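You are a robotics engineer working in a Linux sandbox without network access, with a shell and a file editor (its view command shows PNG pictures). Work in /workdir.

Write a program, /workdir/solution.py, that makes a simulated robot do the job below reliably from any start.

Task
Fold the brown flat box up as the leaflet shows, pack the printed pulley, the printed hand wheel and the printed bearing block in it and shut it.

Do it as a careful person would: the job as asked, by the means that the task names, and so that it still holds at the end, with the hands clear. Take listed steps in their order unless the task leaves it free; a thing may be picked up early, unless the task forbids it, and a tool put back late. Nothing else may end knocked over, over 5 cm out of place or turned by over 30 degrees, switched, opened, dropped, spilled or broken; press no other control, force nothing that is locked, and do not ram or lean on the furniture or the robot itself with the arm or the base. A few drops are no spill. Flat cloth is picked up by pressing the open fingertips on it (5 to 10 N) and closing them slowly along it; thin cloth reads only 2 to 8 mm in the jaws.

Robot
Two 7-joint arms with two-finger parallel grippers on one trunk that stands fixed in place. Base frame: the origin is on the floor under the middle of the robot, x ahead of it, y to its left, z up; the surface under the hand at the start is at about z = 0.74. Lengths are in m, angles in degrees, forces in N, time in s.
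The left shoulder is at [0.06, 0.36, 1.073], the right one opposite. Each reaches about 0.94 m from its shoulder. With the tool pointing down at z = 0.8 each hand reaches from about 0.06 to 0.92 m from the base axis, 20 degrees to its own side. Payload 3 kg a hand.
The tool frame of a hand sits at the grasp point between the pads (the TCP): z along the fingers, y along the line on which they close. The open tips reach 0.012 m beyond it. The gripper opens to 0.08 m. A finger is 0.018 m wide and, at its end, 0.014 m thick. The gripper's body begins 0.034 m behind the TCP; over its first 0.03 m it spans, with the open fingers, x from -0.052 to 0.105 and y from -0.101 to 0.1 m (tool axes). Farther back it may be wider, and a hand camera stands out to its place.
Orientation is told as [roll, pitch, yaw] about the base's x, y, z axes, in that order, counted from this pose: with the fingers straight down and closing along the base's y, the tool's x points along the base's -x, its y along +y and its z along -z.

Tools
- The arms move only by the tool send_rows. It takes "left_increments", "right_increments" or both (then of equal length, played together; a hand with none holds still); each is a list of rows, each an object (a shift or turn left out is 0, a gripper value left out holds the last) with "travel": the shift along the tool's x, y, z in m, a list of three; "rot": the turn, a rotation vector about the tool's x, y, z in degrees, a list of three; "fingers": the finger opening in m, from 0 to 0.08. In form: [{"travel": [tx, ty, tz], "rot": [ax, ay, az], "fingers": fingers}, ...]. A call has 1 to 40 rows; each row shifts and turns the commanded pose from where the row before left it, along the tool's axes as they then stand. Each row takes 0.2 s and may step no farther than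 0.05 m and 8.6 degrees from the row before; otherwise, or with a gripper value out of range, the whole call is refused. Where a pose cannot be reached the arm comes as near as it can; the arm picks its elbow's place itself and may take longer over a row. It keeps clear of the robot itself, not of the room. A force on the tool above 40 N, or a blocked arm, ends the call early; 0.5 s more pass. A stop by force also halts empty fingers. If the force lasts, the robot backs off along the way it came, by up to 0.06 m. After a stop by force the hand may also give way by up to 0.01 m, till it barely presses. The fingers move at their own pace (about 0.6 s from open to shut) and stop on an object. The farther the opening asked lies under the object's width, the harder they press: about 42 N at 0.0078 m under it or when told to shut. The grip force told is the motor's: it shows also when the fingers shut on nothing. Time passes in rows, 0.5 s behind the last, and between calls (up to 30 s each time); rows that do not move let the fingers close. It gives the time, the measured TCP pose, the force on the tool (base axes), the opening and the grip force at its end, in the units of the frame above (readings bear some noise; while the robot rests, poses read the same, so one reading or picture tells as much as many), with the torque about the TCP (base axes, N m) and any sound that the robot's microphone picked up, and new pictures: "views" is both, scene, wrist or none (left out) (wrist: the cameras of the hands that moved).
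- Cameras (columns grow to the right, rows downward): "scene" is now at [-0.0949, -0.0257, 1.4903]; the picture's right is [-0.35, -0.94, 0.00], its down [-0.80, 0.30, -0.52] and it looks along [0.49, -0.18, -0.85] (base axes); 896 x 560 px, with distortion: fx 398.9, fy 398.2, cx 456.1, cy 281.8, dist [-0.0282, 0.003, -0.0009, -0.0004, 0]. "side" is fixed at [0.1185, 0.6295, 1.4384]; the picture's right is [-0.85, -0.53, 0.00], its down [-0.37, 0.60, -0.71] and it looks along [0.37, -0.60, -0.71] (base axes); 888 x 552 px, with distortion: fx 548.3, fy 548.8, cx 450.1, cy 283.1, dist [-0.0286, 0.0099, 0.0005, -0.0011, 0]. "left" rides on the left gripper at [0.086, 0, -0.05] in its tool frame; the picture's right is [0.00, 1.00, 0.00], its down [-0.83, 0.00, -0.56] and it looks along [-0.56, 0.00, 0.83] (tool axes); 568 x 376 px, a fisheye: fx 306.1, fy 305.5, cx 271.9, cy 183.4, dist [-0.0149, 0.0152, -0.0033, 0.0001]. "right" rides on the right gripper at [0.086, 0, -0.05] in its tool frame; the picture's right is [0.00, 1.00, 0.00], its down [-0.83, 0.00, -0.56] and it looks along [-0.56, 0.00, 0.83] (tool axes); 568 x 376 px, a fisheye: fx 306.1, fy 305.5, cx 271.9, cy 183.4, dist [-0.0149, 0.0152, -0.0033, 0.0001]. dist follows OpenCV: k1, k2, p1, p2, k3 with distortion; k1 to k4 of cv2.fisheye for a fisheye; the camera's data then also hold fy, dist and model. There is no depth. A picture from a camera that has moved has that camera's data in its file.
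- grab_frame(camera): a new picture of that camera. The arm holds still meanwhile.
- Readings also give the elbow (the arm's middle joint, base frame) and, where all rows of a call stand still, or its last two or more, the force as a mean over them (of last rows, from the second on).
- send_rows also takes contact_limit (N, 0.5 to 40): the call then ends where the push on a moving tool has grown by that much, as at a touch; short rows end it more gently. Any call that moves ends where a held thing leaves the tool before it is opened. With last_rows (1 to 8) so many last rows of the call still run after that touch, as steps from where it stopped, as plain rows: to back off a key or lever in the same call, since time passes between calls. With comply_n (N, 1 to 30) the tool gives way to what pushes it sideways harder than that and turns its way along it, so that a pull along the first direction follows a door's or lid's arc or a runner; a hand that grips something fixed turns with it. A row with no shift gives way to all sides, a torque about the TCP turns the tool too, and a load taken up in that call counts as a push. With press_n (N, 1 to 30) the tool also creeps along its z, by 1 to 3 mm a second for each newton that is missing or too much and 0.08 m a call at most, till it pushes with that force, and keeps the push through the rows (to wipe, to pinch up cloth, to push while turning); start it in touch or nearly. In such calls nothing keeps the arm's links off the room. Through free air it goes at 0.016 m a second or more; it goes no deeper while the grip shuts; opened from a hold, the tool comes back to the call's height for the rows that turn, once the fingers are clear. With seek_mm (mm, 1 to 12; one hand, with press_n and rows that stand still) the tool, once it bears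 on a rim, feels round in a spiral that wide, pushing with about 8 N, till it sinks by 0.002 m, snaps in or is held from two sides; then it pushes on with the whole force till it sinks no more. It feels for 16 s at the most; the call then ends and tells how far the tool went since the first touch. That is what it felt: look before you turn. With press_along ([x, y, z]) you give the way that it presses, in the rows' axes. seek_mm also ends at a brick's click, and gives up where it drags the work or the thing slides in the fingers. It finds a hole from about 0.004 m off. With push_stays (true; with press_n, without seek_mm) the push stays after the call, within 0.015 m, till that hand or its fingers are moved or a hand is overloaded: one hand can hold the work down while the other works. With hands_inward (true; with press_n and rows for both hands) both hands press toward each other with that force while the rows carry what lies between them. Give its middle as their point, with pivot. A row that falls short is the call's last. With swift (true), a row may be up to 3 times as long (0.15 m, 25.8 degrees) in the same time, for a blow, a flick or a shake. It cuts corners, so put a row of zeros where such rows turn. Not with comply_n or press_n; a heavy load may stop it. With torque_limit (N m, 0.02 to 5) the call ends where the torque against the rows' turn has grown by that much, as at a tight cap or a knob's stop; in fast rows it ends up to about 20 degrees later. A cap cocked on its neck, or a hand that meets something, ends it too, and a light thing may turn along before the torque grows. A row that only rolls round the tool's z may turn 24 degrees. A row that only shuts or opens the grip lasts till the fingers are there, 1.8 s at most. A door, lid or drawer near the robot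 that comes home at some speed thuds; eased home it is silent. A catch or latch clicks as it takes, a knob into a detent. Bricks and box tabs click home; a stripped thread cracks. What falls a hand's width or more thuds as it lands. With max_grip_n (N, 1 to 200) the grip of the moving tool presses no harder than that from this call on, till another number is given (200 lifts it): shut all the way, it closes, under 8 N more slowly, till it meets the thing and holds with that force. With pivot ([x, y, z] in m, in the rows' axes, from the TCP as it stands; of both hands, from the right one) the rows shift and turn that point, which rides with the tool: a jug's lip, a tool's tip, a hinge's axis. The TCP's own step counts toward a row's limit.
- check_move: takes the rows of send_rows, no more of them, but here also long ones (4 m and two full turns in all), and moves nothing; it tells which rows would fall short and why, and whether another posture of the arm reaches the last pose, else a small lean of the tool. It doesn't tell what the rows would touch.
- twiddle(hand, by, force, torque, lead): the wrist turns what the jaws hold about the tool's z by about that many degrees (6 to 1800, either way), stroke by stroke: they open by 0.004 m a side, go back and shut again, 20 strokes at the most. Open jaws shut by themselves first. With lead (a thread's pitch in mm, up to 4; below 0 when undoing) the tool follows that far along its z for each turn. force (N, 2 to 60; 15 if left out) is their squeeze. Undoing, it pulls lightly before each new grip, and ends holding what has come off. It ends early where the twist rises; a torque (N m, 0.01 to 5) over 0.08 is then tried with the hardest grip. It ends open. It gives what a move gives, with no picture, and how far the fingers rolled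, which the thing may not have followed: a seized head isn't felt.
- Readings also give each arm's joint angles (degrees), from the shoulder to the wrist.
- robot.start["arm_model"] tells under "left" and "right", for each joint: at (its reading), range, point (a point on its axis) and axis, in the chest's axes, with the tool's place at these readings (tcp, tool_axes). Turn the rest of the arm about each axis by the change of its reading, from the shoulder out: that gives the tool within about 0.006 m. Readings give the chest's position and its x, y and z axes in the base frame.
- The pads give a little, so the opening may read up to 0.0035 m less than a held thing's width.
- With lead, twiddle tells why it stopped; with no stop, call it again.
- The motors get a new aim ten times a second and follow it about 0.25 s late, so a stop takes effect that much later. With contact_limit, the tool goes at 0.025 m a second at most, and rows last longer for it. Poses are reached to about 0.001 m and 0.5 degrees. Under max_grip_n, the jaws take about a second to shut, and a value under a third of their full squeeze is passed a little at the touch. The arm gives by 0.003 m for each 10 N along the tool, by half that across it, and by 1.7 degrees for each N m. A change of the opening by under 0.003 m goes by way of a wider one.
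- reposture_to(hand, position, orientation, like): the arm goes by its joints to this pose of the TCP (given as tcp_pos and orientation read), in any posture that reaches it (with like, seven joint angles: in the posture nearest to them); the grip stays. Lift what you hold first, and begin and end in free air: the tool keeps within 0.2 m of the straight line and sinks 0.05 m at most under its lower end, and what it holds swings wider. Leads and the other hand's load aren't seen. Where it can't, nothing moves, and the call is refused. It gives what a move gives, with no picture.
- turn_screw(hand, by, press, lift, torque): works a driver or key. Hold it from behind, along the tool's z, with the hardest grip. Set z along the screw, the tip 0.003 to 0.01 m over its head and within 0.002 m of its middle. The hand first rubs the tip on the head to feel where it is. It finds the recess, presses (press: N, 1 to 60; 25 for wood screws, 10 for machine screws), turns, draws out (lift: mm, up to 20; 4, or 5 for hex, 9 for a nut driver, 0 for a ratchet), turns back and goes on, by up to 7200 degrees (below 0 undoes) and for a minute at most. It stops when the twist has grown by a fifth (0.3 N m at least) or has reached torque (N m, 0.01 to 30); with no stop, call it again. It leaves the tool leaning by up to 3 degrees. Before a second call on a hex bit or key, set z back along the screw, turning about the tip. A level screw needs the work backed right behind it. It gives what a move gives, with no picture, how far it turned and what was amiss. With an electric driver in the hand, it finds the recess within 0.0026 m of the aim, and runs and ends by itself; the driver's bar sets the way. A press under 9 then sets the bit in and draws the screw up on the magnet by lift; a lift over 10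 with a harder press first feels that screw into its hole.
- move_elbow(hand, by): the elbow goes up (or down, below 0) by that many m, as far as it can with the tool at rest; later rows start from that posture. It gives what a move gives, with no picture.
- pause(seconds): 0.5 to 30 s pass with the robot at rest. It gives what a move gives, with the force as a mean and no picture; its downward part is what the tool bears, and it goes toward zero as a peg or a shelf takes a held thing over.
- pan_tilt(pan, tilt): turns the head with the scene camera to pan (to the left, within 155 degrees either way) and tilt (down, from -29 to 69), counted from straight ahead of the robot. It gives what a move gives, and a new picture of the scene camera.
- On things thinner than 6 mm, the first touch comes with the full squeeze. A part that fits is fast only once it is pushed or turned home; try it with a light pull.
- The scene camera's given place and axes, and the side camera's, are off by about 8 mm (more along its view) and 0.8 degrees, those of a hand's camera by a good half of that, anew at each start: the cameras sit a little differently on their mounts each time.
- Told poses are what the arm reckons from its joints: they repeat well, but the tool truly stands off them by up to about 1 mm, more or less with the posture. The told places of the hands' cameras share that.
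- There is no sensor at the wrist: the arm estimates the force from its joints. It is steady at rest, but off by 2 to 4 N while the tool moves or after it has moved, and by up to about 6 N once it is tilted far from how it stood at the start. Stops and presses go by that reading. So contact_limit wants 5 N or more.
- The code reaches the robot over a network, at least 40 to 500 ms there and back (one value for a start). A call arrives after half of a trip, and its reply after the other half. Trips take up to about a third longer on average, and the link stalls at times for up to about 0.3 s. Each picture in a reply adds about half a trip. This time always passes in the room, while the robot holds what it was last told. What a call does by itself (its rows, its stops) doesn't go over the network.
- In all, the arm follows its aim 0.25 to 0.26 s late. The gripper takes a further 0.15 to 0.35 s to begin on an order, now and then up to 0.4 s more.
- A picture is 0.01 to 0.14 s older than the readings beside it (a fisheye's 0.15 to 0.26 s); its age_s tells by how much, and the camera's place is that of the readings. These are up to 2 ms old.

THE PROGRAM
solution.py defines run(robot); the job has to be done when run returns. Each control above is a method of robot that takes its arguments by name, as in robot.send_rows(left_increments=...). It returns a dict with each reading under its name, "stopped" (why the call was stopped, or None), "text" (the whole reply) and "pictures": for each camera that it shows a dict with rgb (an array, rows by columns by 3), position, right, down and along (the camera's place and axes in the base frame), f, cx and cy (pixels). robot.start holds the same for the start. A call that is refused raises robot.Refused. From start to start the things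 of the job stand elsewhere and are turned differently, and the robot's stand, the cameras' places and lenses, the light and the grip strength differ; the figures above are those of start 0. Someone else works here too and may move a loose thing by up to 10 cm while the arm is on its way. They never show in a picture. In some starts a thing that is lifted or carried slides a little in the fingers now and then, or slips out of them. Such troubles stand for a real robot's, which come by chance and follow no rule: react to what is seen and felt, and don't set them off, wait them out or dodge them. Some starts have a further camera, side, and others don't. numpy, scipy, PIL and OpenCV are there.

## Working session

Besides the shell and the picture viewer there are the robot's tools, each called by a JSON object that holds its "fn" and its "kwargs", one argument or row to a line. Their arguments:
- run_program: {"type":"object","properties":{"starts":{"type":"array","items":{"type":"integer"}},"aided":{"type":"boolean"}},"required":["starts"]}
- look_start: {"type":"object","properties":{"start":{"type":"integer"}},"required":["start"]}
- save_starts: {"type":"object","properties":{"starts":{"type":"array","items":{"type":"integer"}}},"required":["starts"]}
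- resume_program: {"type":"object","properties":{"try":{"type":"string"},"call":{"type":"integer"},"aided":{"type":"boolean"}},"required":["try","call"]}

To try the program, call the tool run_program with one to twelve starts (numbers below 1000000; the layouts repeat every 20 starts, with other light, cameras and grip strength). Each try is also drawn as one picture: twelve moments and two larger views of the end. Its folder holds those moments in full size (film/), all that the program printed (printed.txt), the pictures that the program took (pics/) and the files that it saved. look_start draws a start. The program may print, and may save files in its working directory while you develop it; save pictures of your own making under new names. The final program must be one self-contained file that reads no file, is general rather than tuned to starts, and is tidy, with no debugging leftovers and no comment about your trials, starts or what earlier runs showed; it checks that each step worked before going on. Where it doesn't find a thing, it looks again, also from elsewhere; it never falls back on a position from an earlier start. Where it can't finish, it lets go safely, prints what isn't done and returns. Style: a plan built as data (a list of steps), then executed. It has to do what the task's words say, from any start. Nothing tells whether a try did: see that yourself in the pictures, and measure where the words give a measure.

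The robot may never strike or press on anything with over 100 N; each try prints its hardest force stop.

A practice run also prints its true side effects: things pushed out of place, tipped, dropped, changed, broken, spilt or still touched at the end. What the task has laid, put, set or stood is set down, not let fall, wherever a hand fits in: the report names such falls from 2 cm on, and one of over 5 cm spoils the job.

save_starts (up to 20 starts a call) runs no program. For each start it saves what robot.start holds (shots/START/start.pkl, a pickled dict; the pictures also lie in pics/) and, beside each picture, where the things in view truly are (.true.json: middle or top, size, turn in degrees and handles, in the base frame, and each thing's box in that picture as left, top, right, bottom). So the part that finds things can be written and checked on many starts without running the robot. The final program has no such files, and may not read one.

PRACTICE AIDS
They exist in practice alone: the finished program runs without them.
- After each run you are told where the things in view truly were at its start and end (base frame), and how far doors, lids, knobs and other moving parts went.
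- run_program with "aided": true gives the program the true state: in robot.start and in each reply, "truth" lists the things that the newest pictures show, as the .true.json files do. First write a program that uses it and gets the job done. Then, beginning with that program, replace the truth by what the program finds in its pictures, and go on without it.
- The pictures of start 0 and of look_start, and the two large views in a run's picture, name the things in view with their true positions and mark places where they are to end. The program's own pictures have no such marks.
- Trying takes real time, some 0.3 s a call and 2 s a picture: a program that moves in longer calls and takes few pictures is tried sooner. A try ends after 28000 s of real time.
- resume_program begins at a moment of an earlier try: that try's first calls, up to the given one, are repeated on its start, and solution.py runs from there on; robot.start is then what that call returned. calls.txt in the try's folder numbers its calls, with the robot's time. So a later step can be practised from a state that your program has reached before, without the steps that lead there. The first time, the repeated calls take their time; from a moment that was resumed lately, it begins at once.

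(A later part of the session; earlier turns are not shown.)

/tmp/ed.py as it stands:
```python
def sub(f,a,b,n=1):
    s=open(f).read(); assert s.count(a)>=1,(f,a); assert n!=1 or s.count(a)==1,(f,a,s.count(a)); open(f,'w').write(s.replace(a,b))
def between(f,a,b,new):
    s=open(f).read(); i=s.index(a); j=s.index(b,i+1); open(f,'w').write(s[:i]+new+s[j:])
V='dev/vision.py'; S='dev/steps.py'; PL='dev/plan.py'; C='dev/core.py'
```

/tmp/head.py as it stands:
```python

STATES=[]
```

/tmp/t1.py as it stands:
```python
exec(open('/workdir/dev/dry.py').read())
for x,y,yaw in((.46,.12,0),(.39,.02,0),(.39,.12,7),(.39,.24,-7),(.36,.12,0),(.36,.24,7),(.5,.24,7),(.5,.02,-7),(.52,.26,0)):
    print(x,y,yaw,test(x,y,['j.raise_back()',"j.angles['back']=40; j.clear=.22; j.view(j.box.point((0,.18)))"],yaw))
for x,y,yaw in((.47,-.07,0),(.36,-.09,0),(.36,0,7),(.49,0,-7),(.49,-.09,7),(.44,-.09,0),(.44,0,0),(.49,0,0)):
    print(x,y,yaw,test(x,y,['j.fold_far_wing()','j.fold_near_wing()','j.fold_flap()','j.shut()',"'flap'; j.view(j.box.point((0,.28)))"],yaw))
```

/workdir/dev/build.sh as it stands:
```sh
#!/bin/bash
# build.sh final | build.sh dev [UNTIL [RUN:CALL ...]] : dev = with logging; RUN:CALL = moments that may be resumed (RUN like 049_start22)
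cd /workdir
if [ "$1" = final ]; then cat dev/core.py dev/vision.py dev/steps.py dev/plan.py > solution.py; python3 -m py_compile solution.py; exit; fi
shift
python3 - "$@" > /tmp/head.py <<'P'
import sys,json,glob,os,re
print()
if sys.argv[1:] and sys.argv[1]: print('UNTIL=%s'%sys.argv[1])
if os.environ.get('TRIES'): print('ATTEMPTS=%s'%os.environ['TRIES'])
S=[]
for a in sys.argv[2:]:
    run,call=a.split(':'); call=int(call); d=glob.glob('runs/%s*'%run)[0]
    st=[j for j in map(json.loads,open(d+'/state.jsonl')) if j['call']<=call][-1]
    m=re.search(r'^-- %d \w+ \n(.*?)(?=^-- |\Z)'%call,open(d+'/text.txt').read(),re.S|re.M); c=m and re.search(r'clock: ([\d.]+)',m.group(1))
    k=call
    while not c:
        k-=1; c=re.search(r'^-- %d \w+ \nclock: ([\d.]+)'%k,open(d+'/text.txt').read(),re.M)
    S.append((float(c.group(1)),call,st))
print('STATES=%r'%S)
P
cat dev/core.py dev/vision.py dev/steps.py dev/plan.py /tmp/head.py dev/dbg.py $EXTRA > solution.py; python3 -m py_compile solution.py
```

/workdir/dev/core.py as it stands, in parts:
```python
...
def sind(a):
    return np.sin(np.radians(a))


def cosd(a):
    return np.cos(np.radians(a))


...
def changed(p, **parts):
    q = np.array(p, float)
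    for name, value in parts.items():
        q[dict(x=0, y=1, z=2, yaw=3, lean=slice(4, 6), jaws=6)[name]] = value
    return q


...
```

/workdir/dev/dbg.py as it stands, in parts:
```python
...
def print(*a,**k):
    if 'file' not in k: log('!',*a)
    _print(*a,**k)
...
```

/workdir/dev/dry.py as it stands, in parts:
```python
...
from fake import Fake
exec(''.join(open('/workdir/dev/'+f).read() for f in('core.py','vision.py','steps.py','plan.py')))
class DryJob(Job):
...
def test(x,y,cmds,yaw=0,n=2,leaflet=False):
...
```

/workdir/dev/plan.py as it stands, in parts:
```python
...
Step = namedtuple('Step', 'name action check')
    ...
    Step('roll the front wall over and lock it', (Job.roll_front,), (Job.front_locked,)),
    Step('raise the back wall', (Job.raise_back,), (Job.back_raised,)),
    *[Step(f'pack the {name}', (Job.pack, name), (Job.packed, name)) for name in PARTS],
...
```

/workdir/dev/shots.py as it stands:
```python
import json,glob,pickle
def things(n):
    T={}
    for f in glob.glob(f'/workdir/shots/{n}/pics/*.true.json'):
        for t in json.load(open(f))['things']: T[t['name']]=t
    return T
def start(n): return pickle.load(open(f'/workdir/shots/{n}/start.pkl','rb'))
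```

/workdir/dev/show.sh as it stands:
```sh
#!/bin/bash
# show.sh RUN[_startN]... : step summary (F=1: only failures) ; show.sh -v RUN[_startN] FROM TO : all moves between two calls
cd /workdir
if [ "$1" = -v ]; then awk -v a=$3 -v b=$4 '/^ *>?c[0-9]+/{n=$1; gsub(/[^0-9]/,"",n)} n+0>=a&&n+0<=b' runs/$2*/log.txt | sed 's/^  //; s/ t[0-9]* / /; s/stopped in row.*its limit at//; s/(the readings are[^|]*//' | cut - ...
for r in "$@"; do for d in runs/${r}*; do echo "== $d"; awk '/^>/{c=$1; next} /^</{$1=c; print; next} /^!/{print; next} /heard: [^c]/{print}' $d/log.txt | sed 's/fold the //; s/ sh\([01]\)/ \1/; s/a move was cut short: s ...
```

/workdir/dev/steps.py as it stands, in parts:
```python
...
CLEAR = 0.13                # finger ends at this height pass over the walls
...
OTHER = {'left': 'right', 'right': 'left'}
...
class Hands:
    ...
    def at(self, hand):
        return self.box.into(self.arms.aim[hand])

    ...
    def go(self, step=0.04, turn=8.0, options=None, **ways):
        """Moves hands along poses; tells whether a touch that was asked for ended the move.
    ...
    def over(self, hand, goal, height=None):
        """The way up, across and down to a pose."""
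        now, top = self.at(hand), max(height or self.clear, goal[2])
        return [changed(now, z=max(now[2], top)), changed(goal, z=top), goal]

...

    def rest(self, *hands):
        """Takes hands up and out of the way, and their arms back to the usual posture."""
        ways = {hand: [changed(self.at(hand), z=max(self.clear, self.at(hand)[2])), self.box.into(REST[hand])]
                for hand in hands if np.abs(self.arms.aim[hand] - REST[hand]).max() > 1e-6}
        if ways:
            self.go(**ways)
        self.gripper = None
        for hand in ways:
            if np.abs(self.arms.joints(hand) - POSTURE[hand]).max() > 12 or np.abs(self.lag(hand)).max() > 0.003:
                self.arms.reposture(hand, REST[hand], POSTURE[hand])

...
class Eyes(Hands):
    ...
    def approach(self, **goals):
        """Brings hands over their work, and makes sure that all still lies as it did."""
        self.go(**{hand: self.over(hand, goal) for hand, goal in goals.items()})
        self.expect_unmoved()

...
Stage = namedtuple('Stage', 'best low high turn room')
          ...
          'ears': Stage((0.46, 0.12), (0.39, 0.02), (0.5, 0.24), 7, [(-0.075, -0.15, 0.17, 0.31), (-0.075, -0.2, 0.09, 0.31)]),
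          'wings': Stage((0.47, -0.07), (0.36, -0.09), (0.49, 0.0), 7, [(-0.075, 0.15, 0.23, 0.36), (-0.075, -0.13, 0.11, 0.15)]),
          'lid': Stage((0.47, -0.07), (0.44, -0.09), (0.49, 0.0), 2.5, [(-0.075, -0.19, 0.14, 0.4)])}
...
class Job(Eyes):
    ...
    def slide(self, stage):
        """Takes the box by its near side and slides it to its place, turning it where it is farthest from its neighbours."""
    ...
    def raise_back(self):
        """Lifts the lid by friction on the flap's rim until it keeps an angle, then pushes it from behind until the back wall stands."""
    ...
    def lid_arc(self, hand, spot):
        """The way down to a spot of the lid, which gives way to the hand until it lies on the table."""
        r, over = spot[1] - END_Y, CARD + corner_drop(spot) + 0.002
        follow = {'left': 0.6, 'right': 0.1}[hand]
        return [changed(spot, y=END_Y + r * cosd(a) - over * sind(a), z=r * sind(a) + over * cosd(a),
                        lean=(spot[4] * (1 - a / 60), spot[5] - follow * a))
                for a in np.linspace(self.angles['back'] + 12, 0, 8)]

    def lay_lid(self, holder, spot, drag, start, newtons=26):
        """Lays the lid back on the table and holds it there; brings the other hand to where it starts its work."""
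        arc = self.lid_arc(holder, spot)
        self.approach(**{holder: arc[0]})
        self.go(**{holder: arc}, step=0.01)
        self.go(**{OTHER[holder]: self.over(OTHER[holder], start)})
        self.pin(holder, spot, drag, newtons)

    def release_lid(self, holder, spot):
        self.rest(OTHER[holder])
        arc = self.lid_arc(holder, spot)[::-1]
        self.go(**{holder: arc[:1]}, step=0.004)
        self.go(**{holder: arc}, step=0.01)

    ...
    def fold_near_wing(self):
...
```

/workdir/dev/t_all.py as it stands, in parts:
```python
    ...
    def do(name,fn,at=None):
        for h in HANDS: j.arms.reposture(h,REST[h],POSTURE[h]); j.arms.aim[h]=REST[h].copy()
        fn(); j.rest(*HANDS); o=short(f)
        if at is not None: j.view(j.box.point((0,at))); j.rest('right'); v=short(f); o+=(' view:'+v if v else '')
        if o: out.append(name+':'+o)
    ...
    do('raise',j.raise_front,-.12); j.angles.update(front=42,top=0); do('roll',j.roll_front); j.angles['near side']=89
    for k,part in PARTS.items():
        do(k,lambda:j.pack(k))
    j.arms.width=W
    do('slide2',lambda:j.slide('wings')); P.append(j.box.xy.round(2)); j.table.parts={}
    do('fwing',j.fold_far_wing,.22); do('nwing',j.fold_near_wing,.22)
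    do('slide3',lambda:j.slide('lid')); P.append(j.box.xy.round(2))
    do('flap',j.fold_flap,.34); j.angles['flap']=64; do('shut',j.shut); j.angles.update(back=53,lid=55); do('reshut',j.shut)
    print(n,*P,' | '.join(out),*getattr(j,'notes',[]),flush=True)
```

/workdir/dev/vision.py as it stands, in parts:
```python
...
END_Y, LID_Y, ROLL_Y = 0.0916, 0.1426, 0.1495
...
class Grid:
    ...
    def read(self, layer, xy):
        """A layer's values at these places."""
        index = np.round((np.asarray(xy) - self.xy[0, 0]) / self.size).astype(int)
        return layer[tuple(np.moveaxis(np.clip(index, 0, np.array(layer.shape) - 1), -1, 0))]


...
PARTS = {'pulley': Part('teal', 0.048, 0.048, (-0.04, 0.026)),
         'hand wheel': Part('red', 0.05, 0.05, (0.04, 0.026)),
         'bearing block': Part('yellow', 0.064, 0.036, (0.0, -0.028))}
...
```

```bash
cd /workdir; python3 - <<'P'
exec(open('/tmp/ed.py').read())
sub(S,"self.go(**{OTHER[holder]: self.over(OTHER[holder], start)})","self.go(**{OTHER[holder]: self.over(OTHER[holder], start, CLEAR)})")
sub(S,"""        self.rest(OTHER[holder])
        arc""","""        self.rest(OTHER[holder], height=CLEAR)
        arc""")
sub(S,"    def rest(self, *hands):","    def rest(self, *hands, height=None):")
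sub(S,"z=max(self.clear, self.at(hand)[2])","z=max(height or self.clear, self.at(hand)[2])")
sub(S,"""          'wings': Stage(""","""          'back': Stage((0.47, 0.12), (0.45, 0.02), (0.5, 0.24), 4, [(-0.075, -0.1, 0.12, 0.39)]),
          'wings': Stage(""")
sub(PL,"""    Step('raise the back wall',""","""    Step('make room for the back wall', (Job.slide, 'back'), (Job.in_place, 'back')),
    Step('raise the back wall',""")
sub('dev/t_all.py',"""    for k,part in PARTS.items():
""","""    j.angles.update(front=90,top=90,inner=90); j.arms.width=W; do('slideB',lambda:j.slide('back')); P.append(j.box.xy.round(2))
    do('back',j.raise_back,.18); j.angles.update(back=40,lid=0)
    for k,part in PARTS.items():
""")
sub('dev/t_all.py',"do('fwing',j.fold_far_wing,.22); do('nwing',j.fold_near_wing,.22)","do('fwing',j.fold_far_wing,.2); do('nwing',j.fold_near_wing,.2)")
sub('dev/t_all.py',"do('flap',j.fold_flap,.34)","do('flap',j.fold_flap,.28)")
P
sed -i 's/^for x,y,yaw in((.46,.12,0).*/for x,y,yaw in((.47,.12,0),(.43,.02,0),(.43,.12,4),(.43,.24,-4),(.5,.24,4),(.5,.02,-4)):/' /tmp/t1.py
OMP_NUM_THREADS=1 python3 /tmp/t1.py; mkdir -p /tmp/old; sed -e "s#'core.py','vision.py','steps.py','plan.py'#'core_v8.py','vision_v8.py','steps_v8.py','plan_v8.py'#" -e '/LID_CLEAR/d' dev/dry.py > /tmp/old/dry.py; sed -e 's#/workdir/dev/dry.py#/tmp/old/dry.py#' -e '2,3d' /tmp/t1.py > /tmp/old/t1.py; echo v8; OMP_NUM_THREADS=1 python3 /tmp/old/t1.py
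```

```text
0.47 0.12 0 c110 a110 f118 s 0 j21 w  8|c126 a126 f 54 s 0 j38 w 45
0.43 0.02 0 c102 a102 f107 s 0 j12 w 11|c173 a173 f102 s 0 j38 w 45
0.43 0.12 4 c105 a105 f113 s 0 j11 w  8|c118 a118 f 55 s 0 j38 w 45
0.43 0.24 -4 c170 a170 f156 s 0 j23 w -7|c111 a111 f 45 s 0 j38 w 45
0.5 0.24 4 c168 a168 f157 s 0 j28 w  9|c119 a119 f 47 s 0 j38 w 45
0.5 0.02 -4 c103 a103 f111 s 0 j29 w 17|c197 a197 f122 s 0 j38 w 45
0.47 -0.07 0 c 31 a 56 f 30 s 0 j36 w  7|c-14 a-14 f  2 s 0 j18 w 10|c 27 a 36 f 36 s 0 j15 w 15|c 60 a 60 f 45 s 0 j23 w  4|c160 a160 f 84 s 0 j38 w 45
0.36 -0.09 0 c 31 a 57 f 52 s 0 j21 w  2|c-15 a-15 f -4 s 0 j17 w  2|c 27 a 36 f 43 s46 j 0 w -5|c  9 a  9 f 27 s806 j 0 w-33|c148 a148 f 80 s 0 j38 w 45
0.36 0 7 c 31 a 56 f 46 s 0 j11 w -4|c 13 a 15 f -7 s 0 j 4 w 10|c-18 a-18 f-42 s131 j 0 w 22|c 57 a 57 f 41 s22 j 0 w 12|c103 a103 f 46 s 0 j38 w 45
0.49 0 -7 c 31 a 56 f 10 s 0 j38 w 22|c 13 a 71 f 17 s 0 j35 w 18|c 27 a 37 f 46 s 0 j27 w 15|c 75 a 75 f 58 s 0 j26 w 11|c131 a131 f 60 s 0 j38 w 45
0.49 -0.09 7 c 31 a 57 f 44 s 0 j34 w  1|c 13 a 71 f 57 s 0 j28 w  9|c 27 a 36 f 26 s 0 j11 w  4|c 60 a 60 f 45 s 0 j20 w -4|c171 a171 f 94 s 0 j38 w 45
0.44 -0.09 0 c 31 a 56 f 37 s 0 j34 w  3|c-14 a-14 f  1 s 0 j23 w  6|c 27 a 36 f 37 s 0 j11 w  8|c 56 a 56 f 40 s 0 j17 w -0|c166 a166 f 88 s 0 j38 w 45
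0.44 0 0 c 31 a 56 f 23 s 0 j30 w 13|c-10 a-10 f -5 s 0 j24 w 14|c 27 a 37 f 45 s 0 j10 w  6|c 65 a 65 f 50 s 0 j19 w  5|c109 a109 f 40 s 0 j38 w 45
0.49 0 0 c 31 a 56 f 18 s 0 j37 w 17|c 13 a 71 f 28 s 0 j33 w 17|c 27 a 37 f 40 s 0 j18 w 12|c 73 a 73 f 57 s 0 j27 w  9|c120 a120 f 49 s 0 j38 w 45
v8
0.47 -0.07 0 c 31 a 56 f 30 s 0 j33 w 15|c 13 a 71 f 14 s 0 j30 w  9|c 27 a 36 f 42 s 0 j15 w 15|c 61 a 61 f 46 s 0 j22 w 10|c203 a203 f146 s 0 j38 w 45
0.36 -0.09 0 c 31 a 57 f 48 s 0 j21 w  2|c 13 a 71 f 13 s 0 j16 w  0|c 27 a 36 f 41 s46 j 0 w -5|c  4 a  4 f 27 s795 j 0 w-33|c186 a186 f141 s 0 j38 w 45
0.36 0 7 c 31 a 56 f 24 s 0 j11 w -4|c 13 a 56 f 16 s 0 j 8 w  8|c -9 a  9 f-42 s131 j 0 w 22|c 57 a 57 f 41 s28 j 0 w 11|c151 a151 f108 s 0 j37 w 45
0.49 0 -7 c 31 a 56 f 10 s 0 j36 w 25|c 13 a 66 f 14 s 0 j35 w 18|c 27 a 37 f 51 s 0 j27 w 15|c 78 a 78 f 60 s 0 j26 w 10|c176 a182 f121 s 0 j38 w 43
0.49 -0.09 7 c 31 a 57 f 43 s 0 j32 w  8|c 13 a 71 f 16 s 0 j28 w  8|c 27 a 36 f 34 s 0 j11 w  4|c 61 a 61 f 47 s 0 j18 w  4|c211 a211 f155 s 0 j38 w 45
0.44 -0.09 0 c 31 a 56 f 37 s 0 j30 w 12|c 13 a 71 f 15 s 0 j27 w  5|c 27 a 36 f 43 s 0 j11 w  8|c 57 a 57 f 41 s 0 j18 w  7|c205 a205 f152 s 0 j38 w 45
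0.44 0 0 c 31 a 56 f 23 s 0 j30 w 13|c 13 a 67 f 13 s 0 j27 w 13|c 27 a 37 f 10 s 0 j10 w  6|c 67 a 67 f 51 s 0 j15 w  8|c158 a158 f112 s 0 j38 w 45
0.49 0 0 c 31 a 56 f 18 s 0 j35 w 18|c 13 a 69 f 13 s 0 j33 w 16|c 27 a 37 f 46 s 0 j18 w 12|c 76 a 76 f 59 s 0 j24 w 12|c167 a171 f115 s 0 j38 w 45
```

```bash
cd /workdir; cat > /tmp/t2.py <<'P'
exec(open('/workdir/dev/dry.py').read())
TRACE=True
print(test(.47,-.07,['j.fold_near_wing()']))
print(test(.45,.24,['j.raise_back()'],-4))
P
OMP_NUM_THREADS=1 python3 /tmp/t2.py | sed 's/(np.int64(\([0-9]*\)), np.int64(\([0-9]*\)))/\1,\2/' | cut -c1-150
```

```text
approach:771     c213 a213 f201 s 0 j33 w 45 38,29 l[-82 -19 113 134   9  48  24]
lay_lid:1197     c213 a213 f218 s 0 j19 w 40 38,29 l[-129  -32  145  133   60   47  -34]
lay_lid:1198     c 11 a 11 f 27 s 0 j30 w 34 16,38 r[ 24  24  36 129 -25  34 -12]
pin:6            c 23 a 23 f 30 s 0 j18 w 47 16,38 l[-130  -33  146  133   61   47  -34]
start_panel:719  c 32 a 32 f 21 s 0 j49 w 32 16,38 r[ 31  35  29 121 -33  32  -6]
feel_floor:7     c 34 a 60 f 21 s 0 j55 w 30 40,43 r[ 33  41  26 117 -35  30  -6]
feel_rim:8       c 45 a 68 f 29 s 0 j55 w 29 52,41 r[ 34  41  26 118 -36  29  -4]
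lift_panel:681   c 34 a 54 f 16 s 0 j56 w 29 40,39 r[ 31  38  28 118 -33  32  -7]
lift_panel:685   c 43 a 58 f 23 s 0 j54 w 30 52,39 r[ 32  37  28 120 -34  30  -5]
feel_rim:8       c 45 a 68 f 29 s 0 j55 w 29 52,41 r[ 34  41  26 118 -36  29  -4]
sweep_panel:709  c 18 a 48 f  6 s 0 j56 w 29 40,39 r[ 30  38  28 117 -33  33  -9]
sweep_panel:714  c 18 a 48 f  6 s 0 j57 w 33 40,39 r[ 30  38  28 117 -33  33  -9]
sweep_panel:715  c 30 a 50 f 13 s 0 j53 w 31 40,39 r[ 32  36  29 121 -33  31  -5]
rest:601         c-14 a-14 f  2 s 0 j31 w 34 16,38 r[-17  -1  24 136   1  45 -84]
release_lid:1204 c318 a318 f377 s 0 j19 w 47 9,21 l[-129  -32  145  133   60   47  -34]
release_lid:1205 c213 a213 f218 s 0 j19 w 40 38,29 l[-83 -18 115 134   8  47  26]
rest:601         c213 a213 f200 s 0 j36 w 51 38,29 l[-101   50   93  129  -56   68  -68]
approach:771     c225 a225 f212 s 0 j34 w 45 38,29 l[-35  18  66 130 -33  56  53]
lay_lid:1197     c225 a225 f226 s 0 j36 w 35 38,29 l[-50  47  52 134 -34  35  28]
lay_lid:1198     c 96 a140 f 86 s 0 j30 w 35 42,39 r[ 20  25  39 128 -28  35 -10]
pin:6            c 98 a140 f 87 s 0 j40 w 34 44,39 l[-49  48  51 134 -34  34  28]
finish_panel:726 c 71 a107 f 77 s 0 j49 w 30 118,41 r[ 31  40  29 119 -38  30  -2]
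sweep_panel:709  c 13 a 79 f 69 s 0 j43 w 10 40,39 r[ 18  45  31 119 -40  11 -12]
sweep_panel:714  c 14 a 79 f100 s 0 j44 w 11 40,39 r[ 18  45  31 119 -40  11 -12]
sweep_panel:715  c 13 a 79 f 77 s 0 j43 w 10 40,39 r[ 28  36  32 121 -36  33  -4]
rest:601         c 79 a117 f 58 s 0 j31 w 35 40,39 r[-23  -2  30 136   1  45 -84]
release_lid:1204 c459 a459 f438 s 0 j40 w 35 44,29 l[-50  47  52 134 -34  35  28]
release_lid:1205 c225 a225 f225 s 0 j36 w 35 38,29 l[-35  18  66 130 -32  56  53]
rest:601         c225 a225 f211 s 0 j34 w 45 38,29 l[ -58    2   42  133   -1   46 -105]
c9000 a9000 f9000 s 0 j99 w 99
approach:771     c281 a281 f319 s 0 j30 w -3 0,29 r[ 15  40  41 122  34  -3 -78] l[-60  18  26 138 -18  26 -23]
pin:6            c285 a285 f346 s 0 j28 w -5 0,29 r[ 15  44  40 121  33  -5 -79]
feel_floor:7     c278 a285 f274 s 0 j31 w 13 39,125 l[-45  27  16 143 -32  13  -3]
feel_rim:8       c285 a285 f303 s 0 j34 w 16 0,29 l[-53  30  17 136 -30  17 -13]
raise_back:1062  c285 a285 f327 s 0 j38 w 17 0,29 l[-53  30  17 136 -31  17 -13]
raise_back:1062  c285 a285 f327 s 0 j35 w 18 0,29 l[-57  23  23 139 -25  21 -16]
raise_back:1062  c285 a285 f325 s 0 j32 w 23 0,29 l[-61  15  30 142 -17  26 -21]
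raise_back:1062  c285 a285 f316 s 0 j30 w 27 0,29 l[-64   6  35 144  -7  31 -26]
raise_back:1062  c285 a285 f302 s 0 j28 w 32 0,29 l[-63  -3  39 146   3  36 -30]
raise_back:1062  c285 a285 f275 s 0 j26 w 37 0,29 l[-59 -11  39 148  10  41 -32]
raise_back:1064  c285 a285 f275 s 0 j26 w 26 0,29 l[-65  17  31 138 -17  29 -25]
raise_back:1065  c285 a285 f383 s 0 j39 w 35 0,29 l[-76  40  35 117   3  56 -48]
raise_back:1068  c285 a285 f439 s 0 j53 w 53 0,29 l[-76  38  37 121   4  53 -47]
raise_back:1068  c285 a285 f415 s 0 j49 w 53 0,29 l[-78  32  41 125   8  55 -47]
raise_back:1068  c285 a285 f384 s 0 j44 w 56 0,29 l[-81  23  46 130  13  58 -47]
raise_back:1068  c285 a285 f337 s 0 j39 w 59 0,29 l[-84  10  54 135  24  63 -49]
raise_back:1068  c285 a285 f283 s 0 j35 w 64 0,29 l[-84  -5  57 139  37  70 -52]
raise_back:1068  c233 a233 f221 s 0 j31 w 71 40,29 l[-77 -18  57 143  48  75 -52]
raise_back:1068  c174 a174 f159 s 0 j28 w 76 40,29 l[-69 -26  58 146  57  77 -50]
raise_back:1069  c174 a174 f159 s 0 j28 w 58 40,29 l[-83  28  45 122   8  64 -47]
raise_back:1070  c284 a284 f439 s 0 j29 w -4 0,29 r[ 15  43  40 122  33  -4 -79]
rest:601         c281 a281 f438 s 0 j33 w -0 0,29 l[ -82    3   66  133   -4   46 -103] r[-12  -1  19 136   1  45 -83]
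c9000 a9000 f9000 s 0 j99 w 99
```

```bash
cd /workdir; python3 - <<'P'
exec(open('/tmp/ed.py').read())
sub(S,"Stage((0.47, 0.12), (0.45, 0.02), (0.5, 0.24), 4,","Stage((0.47, 0.08), (0.45, 0.02), (0.5, 0.12), 4,")
sub(S,"""        follow = {'left': 0.6, 'right': 0.1}[hand]
        return [changed(spot, y=END_Y + r * cosd(a) - over * sind(a), z=r * sind(a) + over * cosd(a),
                        lean=(spot[4] * (1 - a / 60), spot[5] - follow * a))
""","""        follow = np.array({'left': (0, -0.6), 'right': (0.25, -0.1)}[hand])
        return [changed(spot, y=END_Y + r * cosd(a) - over * sind(a), z=r * sind(a) + over * cosd(a), lean=spot[4:6] + follow * a)
""")
sub(S,"""        self.approach(**{holder: arc[0]})
""","""        if holder == 'left':
            wide = changed(self.at('left'), lean=(20, 0))
            self.go(left=[wide, changed(arc[0], x=wide[0], z=wide[2], lean=(20, 0))])
        self.approach(**{holder: arc[0]})
""")
P
sed -i 's/(.43,.24,-4),(.5,.24,4)/(.45,.14,-4),(.5,.14,4)/' /tmp/t1.py
OMP_NUM_THREADS=1 python3 /tmp/t1.py & OMP_NUM_THREADS=1 python3 dev/t_all.py "range(20)"; wait
```

```text
0 [0.39 0.13] [0.46 0.12] [0.47 0.08] [ 0.42 -0.06] [ 0.46 -0.07] nwing: f9
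1 [0.46 0.12] [0.45 0.12] [0.47 0.08] [ 0.47 -0.07] [ 0.47 -0.07] nwing: f14
0.47 0.12 0 c110 a110 f118 s 0 j21 w  8|c126 a126 f 54 s 0 j38 w 45
0.43 0.02 0 c102 a102 f107 s 0 j12 w 11|c173 a173 f102 s 0 j38 w 45
0.43 0.12 4 c105 a105 f113 s 0 j11 w  8|c118 a118 f 55 s 0 j38 w 45
0.45 0.14 -4 c105 a105 f113 s 0 j22 w  1|c114 a114 f 45 s 0 j38 w 45
0.5 0.14 4 c126 a126 f130 s 0 j23 w 12|c119 a119 f 47 s 0 j38 w 45
0.5 0.02 -4 c103 a103 f111 s 0 j29 w 17|c197 a197 f122 s 0 j38 w 45
0.47 -0.07 0 c 31 a 56 f 30 s 0 j36 w  8|c 13 a 71 f 14 s 0 j30 w 10|c 27 a 36 f 33 s 0 j15 w 15|c 60 a 60 f 45 s 0 j23 w  4|c160 a160 f 84 s 0 j38 w 45
0.36 -0.09 0 c 31 a 57 f 52 s 0 j21 w  2|c 13 a 70 f  7 s 0 j17 w  2|c 27 a 36 f 36 s46 j 0 w -5|c  9 a  9 f 27 s806 j 0 w-33|c148 a148 f 80 s 0 j38 w 45
0.36 0 7 c 31 a 56 f 46 s 0 j11 w -4|c 13 a 42 f  8 s 0 j 8 w 10|c-18 a-18 f-42 s131 j 0 w 22|c 57 a 57 f 41 s22 j 0 w 12|c103 a103 f 46 s 0 j38 w 45
0.49 0 -7 c 31 a 56 f 10 s 0 j37 w 22|c 13 a 71 f  9 s 0 j35 w 18|c 27 a 37 f 44 s 0 j27 w 15|c 75 a 75 f 58 s 0 j26 w 11|c131 a131 f 60 s 0 j38 w 45
0.49 -0.09 7 c 31 a 57 f 44 s 0 j34 w  1|c 13 a 71 f 16 s 0 j28 w  9|c 27 a 36 f 24 s 0 j11 w  4|c 60 a 60 f 45 s 0 j20 w -4|c171 a171 f 94 s 0 j38 w 45
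0.44 -0.09 0 c 31 a 56 f 37 s 0 j33 w  4|c 13 a 71 f 14 s 0 j27 w  6|c 27 a 36 f 33 s 0 j11 w  8|c 56 a 56 f 40 s 0 j17 w -0|c166 a166 f 88 s 0 j38 w 45
0.44 0 0 c 31 a 56 f 23 s 0 j30 w 13|c 13 a 69 f  7 s 0 j28 w 14|c 27 a 37 f 42 s 0 j10 w  6|c 65 a 65 f 50 s 0 j19 w  5|c109 a109 f 40 s 0 j38 w 45
0.49 0 0 c 31 a 56 f 18 s 0 j37 w 18|c 13 a 71 f  9 s 0 j33 w 17|c 27 a 37 f 38 s 0 j18 w 12|c 73 a 73 f 57 s 0 j27 w  9|c120 a120 f 49 s 0 j38 w 45
2 [0.46 0.13] [0.45 0.13] [0.48 0.11] [ 0.47 -0.07] [ 0.47 -0.01] nwing: f14
3 [0.41 0.2 ] [0.45 0.14] [0.45 0.12] [ 0.42 -0.06] [ 0.44 -0.  ] near: f17 | hand wheel: j2 | nwing: f9
4 [0.46 0.12] [0.45 0.12] [0.47 0.08] [ 0.47 -0.07] [ 0.47 -0.07] near: f17 | nwing: f14
5 [0.5  0.13] [0.49 0.13] [0.5  0.12] [ 0.47 -0.07] [ 0.47 -0.07] near: f20 | nwing: f14
6 [0.4  0.15] [0.46 0.18] [0.47 0.12] [ 0.42 -0.07] [ 0.47 -0.07] nwing: f10
7 [0.37 0.2 ] [0.43 0.2 ] [0.48 0.12] [ 0.39 -0.07] [ 0.47 -0.03] near: f18 | nwing: f8
8 [0.42 0.23] [0.47 0.19] [0.47 0.12] [ 0.43 -0.07] [ 0.47 -0.01] near: f16 | far: L12 | fwing: L14 | nwing: f11
9 [0.39 0.12] [0.46 0.12] [0.47 0.08] [ 0.4  -0.07] [ 0.47 -0.03] near: f19 | far: L15 | nwing: f9
10 [0.44 0.2 ] [0.43 0.2 ] [0.5  0.12] [ 0.47 -0.07] [ 0.47 -0.02] near: f19 | nwing: f14
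11 [0.46 0.12] [0.45 0.12] [0.47 0.08] [ 0.47 -0.07] [ 0.47 -0.07] nwing: f14
12 [0.42 0.12] [0.41 0.12] [0.47 0.12] [ 0.47 -0.07] [ 0.47 -0.07] near: f16 | nwing: f14
13 [0.46 0.12] [0.45 0.12] [0.47 0.08] [ 0.47 -0.07] [ 0.47 -0.07] near: f19 | nwing: f14
14 [0.47 0.12] [0.46 0.12] [0.47 0.11] [ 0.47 -0.07] [ 0.47 -0.07] nwing: f14
15 [0.5  0.22] [0.49 0.22] [0.46 0.12] [ 0.47 -0.07] [ 0.47 -0.01] near: f19 | nwing: f14
16 [0.46 0.12] [0.45 0.12] [0.47 0.08] [ 0.47 -0.07] [ 0.47 -0.07] near: f19 | nwing: f14
17 [0.47 0.15] [0.48 0.14] [0.48 0.12] [ 0.47 -0.07] [ 0.47 -0.07] nwing: f14
18 [0.46 0.18] [0.5  0.15] [0.5  0.12] [ 0.47 -0.06] [ 0.44 -0.  ] near: f18 | nwing: f13
19 [0.47 0.15] [0.48 0.14] [0.49 0.12] [ 0.47 -0.07] [ 0.47 -0.01] near: f17 | nwing: f14
```

```bash
cd /workdir; TRIES=2 dev/build.sh dev "" 057_start101:279; grep -c . solution.py; sed -n '279p' runs/057_start101/calls.txt; head -3 runs/057_start101/calls.txt
```

```text
1278
279 571.9 s grab_frame
1 3.3 s send_rows
2 6.0 s reposture_to
3 7.3 s reposture_to
```

{"fn": "resume_program", "kwargs": {
  "try": "057_start101",
  "call": 279,
  "aided": true
}}

```text
start 101: the program ran to its end; ended at 764 s after 93 calls; force stops 0; side effects: none; picture: runs/060_start101/film.png
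truly, at the start (base frame, m): brown flat box middle [0.525, 0.082, 0.741], turned 32.0 degrees; printed pulley middle [0.72, -0.213, 0.75], turned 57.0 degrees; brown flat box inside top [0.524, 0.083, 0.743], turned 32.0 degrees; printed hand wheel middle [0.568, -0.245, 0.75], turned -73.0 degrees; printed bearing block middle [0.542, -0.161, 0.75], turned 73.0 degrees; brown flat box back wall middle [0.462, 0.181, 0.741], turned to -0.0 degrees (shut 90.0, open 0.0); brown flat box right back ear middle [0.556, 0.24, 0.741], turned to 0.0 degrees (shut 90.0, open 0.0); brown flat box right side middle [0.619, 0.142, 0.741], turned to -0.0 degrees (shut 90.0, open 0.0); brown flat box left back ear middle [0.367, 0.12, 0.741], turned to 0.0 degrees (shut 90.0, open 0.0); cloth tray middle [0.65, -0.46, 0.76], turned -90.0 degrees; brown flat box lid middle [0.402, 0.275, 0.741], turned to -0.0 degrees (shut 90.0, open 0.0); brown flat box left side middle [0.43, 0.022, 0.741], turned to 0.0 degrees (shut 90.0, open 0.0); brown flat box right lid wing middle [0.486, 0.333, 0.741], turned to 0.0 degrees (shut 90.0, open 0.0); brown flat box front wall middle [0.588, -0.017, 0.741], turned to -0.0 degrees (shut 90.0, open 0.0); brown flat box left lid wing middle [0.314, 0.223, 0.741], turned to 0.0 degrees (shut 90.0, open 0.0); brown flat box right front ear middle [0.682, 0.043, 0.741], turned to -0.0 degrees (shut 90.0, open 0.0)
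truly, at the end (base frame, m): brown flat box middle [0.47, 0.083, 0.741], turned 0.0 degrees; printed pulley middle [0.72, -0.213, 0.75], turned 57.0 degrees; brown flat box inside top [0.47, 0.085, 0.743], turned 0.0 degrees; printed hand wheel middle [0.568, -0.245, 0.75], turned -73.0 degrees; printed bearing block middle [0.542, -0.161, 0.75], turned 73.0 degrees; brown flat box lid flap middle [0.473, 0.419, 0.761], turned to 0.7 degrees (shut 90.0, open 0.0); brown flat box right lid wing middle [0.574, 0.314, 0.751], turned to 0.2 degrees (shut 90.0, open 0.0); cloth tray middle [0.65, -0.46, 0.76], turned -90.0 degrees; brown flat box lid middle [0.472, 0.312, 0.75], turned to 5.6 degrees (shut 90.0, open 0.0); brown flat box left lid wing middle [0.37, 0.316, 0.751], turned to 0.1 degrees (shut 90.0, open 0.0); brown flat box wall top middle [0.469, -0.005, 0.793], turned to 89.1 degrees (shut 90.0, open 0.0); brown flat box right front ear middle [0.527, -0.006, 0.767], turned to 89.6 degrees (shut 90.0, open 0.0); brown flat box front wall middle [0.469, -0.009, 0.767], turned to 89.4 degrees (shut 90.0, open 0.0); brown flat box inner wall middle [0.469, -0.002, 0.767], turned to 90.1 degrees (shut 90.0, open 0.0); brown flat box left front ear middle [0.412, -0.005, 0.767], turned to 89.6 degrees (shut 90.0, open 0.0); brown flat box back wall middle [0.471, 0.2, 0.742], turned to 0.1 degrees (shut 90.0, open 0.0)
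truly, parts that move: brown flat box back wall turns from 90 (shut) to 0 (open) degrees: -0 at the start, -1.2 to 0.3 on the way, 0.1 at the end; brown flat box right back ear turns from 90 (shut) to 0 (open) degrees: 0 at the start, -8.6 to 151.4 on the way, 88.1 at the end; brown flat box right side turns from 90 (shut) to 0 (open) degrees: -0 at the start, -0 to 138.8 on the way, 89.2 at the end; brown flat box left back ear turns from 90 (shut) to 0 (open) degrees: 0 at the start, -11.8 to 151.2 on the way, 87.9 at the end; brown flat box lid turns from 90 (shut) to 0 (open) degrees: -0 at the start, -0.3 to 26.3 on the way, 5.6 at the end; brown flat box left side turns from 90 (shut) to 0 (open) degrees: 0 at the start, 0 to 140.3 on the way, 89.2 at the end; brown flat box right lid wing turns from 90 (shut) to 0 (open) degrees: 0 at the start, 0 to 0.2 on the way, 0.2 at the end; brown flat box front wall turns from 90 (shut) to 0 (open) degrees: -0 at the start, -0.8 to 90.5 on the way, 89.4 at the end
Not done: raise the back wall; pack the pulley; pack the hand wheel; pack the bearing block; make room for the wings; fold the far wing in; fold the near wing in; make room for the lid; fold the flap in; shut the lid
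```

```bash
cd /workdir; W=190 dev/show.sh -v 060_start101 295 380
```

```text
c295 raise_back R[0.1 -84.1 78.2] e[0.1 0.4 -1.8] F[2 -1 0] L[0.1 380.5 79.8] e[0.1 -1.0 -0.2] F[-1 0 2]  | box=[1 0 1] y-1 t0
c297 pin R[-0.1 -83.9 64.8] e[-0.1 0.6 1.1] F[1 -1 0]  | 
c298 pin R[-0.1 -85.3 57.7] e[2.1 0.0 6.4] F[2 -1 18]  | 
c299 pin R[-0.2 -85.1 57.6] e[1.9 -0.8 7.8] F[2 -2 22]  | 
c300 feel_floor L[-0.1 296.7 6.0] e[-0.1 -0.5 0.0] F[-1 0 1]  | 
c301 feel_floor L[0.3 296.8 3.2] e[0.3 -0.4 1.7] F[-3 0 6]  | 
c302 feel_floor L[-0.1 296.7 7.9] e[-0.1 -0.5 -0.1] F[-1 -1 1]  | 
c303 feel_rim L[0.3 376.2 2.9] e[0.3 -0.3 0.3] F[-1 -0 2]  | 
c304 feel_rim L[-0.4 376.0 1.1] e[-0.4 -0.5 0.0] F[-2 0 2]  | 
c305 feel_rim L[-0.5 372.0 0.9] e[-0.5 0.5 -0.2] F[-1 4 2]  | 
c306 feel_rim L[-0.4 371.9 1.3] e[-0.4 2.4 0.2] F[-1 7 2]  | 
c307 raise_back L[-0.2 371.8 0.8] e[0.0 2.6 -0.0] F[-1 8 2]  | 
c308 raise_back L[-0.2 367.0 46.5] e[0.2 1.9 -0.0] F[-1 6 2]  | Rfe=90 box=[1 -1 0] y-1 t0 fw=90 lid=7
c309 raise_back L[0.2 354.3 91.4] e[0.8 1.2 0.5] F[-2 5 3]  | Lfe=90 flap=2 lid=13
c310 raise_back L[0.2 333.4 132.8] e[1.0 -0.3 0.3] F[-1 2 2]  | flap=3 lid=21
c311 raise_back L[0.0 306.6 169.3] e[1.0 -0.7 -0.8] F[-2 1 0]  | box=[1 0 1] y-1 t0 flap=1 lid=3
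c312 raise_back L[-0.2 273.9 202.0] e[1.0 -0.8 -0.6] F[-0 -1 3]  | 
c313 pause  | 
c314 raise_back L[0.4 390.6 99.9] e[0.4 -0.9 -0.1] F[-2 1 1]  | 
c315 raise_back L[0.4 391.8 42.7] e[0.4 -0.0 -0.4] F[0 0 3]  | Lfe=90 Rfe=90
c316 raise_back L[1.0 363.0 37.5] e[1.0 0.7 -0.4] F[-1 1 2]  | 
c317 raise_back L[0.7 343.3 79.1] e[0.7 0.1 -0.6] F[-0 1 1]  | 
c318 raise_back L[0.5 316.5 124.2] e[0.5 0.7 -1.1] F[-1 0 3]  | 
c319 raise_back L[0.9 269.2 175.7] e[0.9 0.4 -1.0] F[-1 0 1]  | 
c320 raise_back L[1.1 211.9 214.3] e[1.1 0.5 -1.0] F[-1 1 1]  | bw=-1
c321 raise_back L[1.2 146.6 235.9] e[1.2 0.9 -0.8] F[-0 0 1]  | 
c322 raise_back L[1.2 81.5 237.7] e[1.2 0.6 -1.8] F[1 1 2]  | 
c323 raise_back L[0.8 370.7 133.9] e[0.8 0.6 -0.4] F[-1 -1 2]  | 
c324 raise_back R[0.2 -84.6 64.9] e[0.2 -0.1 -0.1] F[0 -1 -1]  | box=[1 1 1] y-1 t0 fw=89
c325 rest L[86.8 418.6 219.3] e[2.0 0.1 -0.7] F[-3 1 2] R[76.8 -382.5 219.4] e[-0.6 -1.1 -0.6] F[1 -1 1]  | 
c328 view R[-15.4 130.3 181.1] e[-0.0 -0.6 1.1] F[1 -2 1] w79.7  | 
c331 rest R[76.7 -382.8 219.6] e[-0.7 -1.4 -0.4] F[-0 -1 -1]  | 
< FAIL raise the back wall sh0.93 (0.470 0.082 0) err[0 0] -0.2 top=80/89
>c332 raise the back wall J1 [-58 -15]
c333 raise_back R[-0.3 -84.9 80.0] e[-0.3 -0.4 -0.0] F[1 -2 1] L[0.5 380.9 80.0] e[0.5 -0.6 0.0] F[-0 -1 4]  | box=[0 0 1] y-0 t0
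c335 pin R[-0.4 -84.2 63.9] e[-0.4 0.3 0.2] F[0 -1 1]  | 
c336 pin R[0.6 -84.7 58.3] e[2.7 0.6 7.0] F[1 -1 19]  | 
c337 pin R[0.6 -84.7 58.2] e[2.9 -0.2 8.4] F[1 -2 22]  | 
c338 pin R[0.6 -83.5 58.1] e[2.8 -0.1 8.4] F[0 -4 24]  | fw=90
c339 feel_floor L[0.4 296.5 5.2] e[0.4 -0.7 -0.8] F[0 -1 3]  | lid=2
c340 feel_floor L[0.1 297.3 3.2] e[0.1 0.1 1.7] F[-4 0 8]  | 
c341 feel_floor L[0.1 297.8 8.4] e[0.1 0.6 0.4] F[-0 0 2]  | 
c342 feel_rim L[-0.2 377.0 3.2] e[-0.2 0.5 0.6] F[-1 -1 3]  | 
c343 feel_rim L[0.4 376.2 1.7] e[0.4 -0.3 0.6] F[0 -1 2]  | 
c344 feel_rim L[0.5 372.1 1.2] e[0.5 0.6 0.1] F[-1 2 2]  | 
c345 feel_rim L[0.5 372.0 0.9] e[0.5 2.5 -0.2] F[-2 7 3]  | 
c346 raise_back L[0.6 371.9 0.9] e[0.8 2.6 0.1] F[-1 7 3]  | 
c347 raise_back L[-0.1 366.1 46.4] e[0.4 0.9 -0.1] F[1 1 1]  | box=[0 0 0] y-0 t0 lid=12
c348 raise_back L[-0.0 354.2 90.8] e[0.6 1.0 -0.1] F[-0 2 -0]  | box=[0 0 1] y-0 t0 lid=16
c349 raise_back L[0.3 334.1 132.7] e[1.1 0.3 0.2] F[-0 1 1]  | box=[0 0 1] y-0 t1 flap=2 lid=21
c350 raise_back L[0.7 308.3 170.6] e[1.7 0.9 0.5] F[-2 2 1]  | box=[0 0 2] y-0 t1 lid=26
c351 raise_back L[0.1 275.6 203.0] e[1.2 0.8 0.4] F[-0 1 2]  | box=[0 0 0] y-0 t0 flap=1 lid=5
c352 pause  | 
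c353 raise_back L[1.1 392.3 100.3] e[1.1 0.8 0.3] F[1 -1 2]  | 
c354 raise_back L[1.0 392.1 42.5] e[1.0 0.3 -0.5] F[-1 -0 3]  | 
c355 raise_back L[1.4 362.3 37.5] e[1.4 0.0 -0.3] F[-1 1 -0]  | 
c356 raise_back L[1.3 343.6 79.3] e[1.3 0.4 -0.3] F[-0 -1 1]  | 
c357 raise_back L[1.6 316.6 124.3] e[1.6 0.8 -1.0] F[1 1 1]  | 
c358 raise_back L[1.1 270.2 176.8] e[1.1 1.4 0.2] F[-1 2 1]  | 
c359 raise_back L[2.0 212.5 215.6] e[2.0 1.1 0.3] F[0 -0 2]  | bw=0
c360 raise_back L[1.6 147.6 237.4] e[1.6 1.9 0.7] F[-1 -0 2]  | box=[0 1 0] y-0 t0
c361 raise_back L[1.7 81.9 240.1] e[1.7 1.0 0.6] F[-1 0 3]  | 
c362 raise_back L[1.0 372.0 134.3] e[1.0 1.9 0.0] F[-1 -1 2]  | 
c363 raise_back R[-0.3 -84.2 64.7] e[-0.3 0.3 -0.3] F[2 -1 0]  | fw=89
c364 rest L[83.9 419.3 219.3] e[2.0 1.2 -0.7] F[-0 -0 2] R[80.3 -381.8 220.4] e[1.3 0.1 0.4] F[1 -1 0]  | 
c367 view R[-17.2 131.1 179.6] e[-0.8 0.5 -0.4] F[-0 -2 0] w79.7  | 
c370 rest R[80.3 -381.7 220.4] e[1.3 0.3 0.4] F[-0 0 0]  | 
< FAIL raise the back wall sh0.92 (0.469 0.083 -0) err[1 0] 0.0 top=80/89
c372 let_go L[80.7 417.7 230.2] e[0.2 0.1 0.2] F[0 0 2] R[82.3 -382.2 229.6] e[0.1 0.2 -0.8] F[1 -1 -0]  | box=[1 0 0] y0 t0
! Not done: raise the back wall; pack the pulley; pack the hand wheel; pack the bearing block; make room for the wings; fold the far wing in; fold the near wing in; make room for the lid; fo
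```

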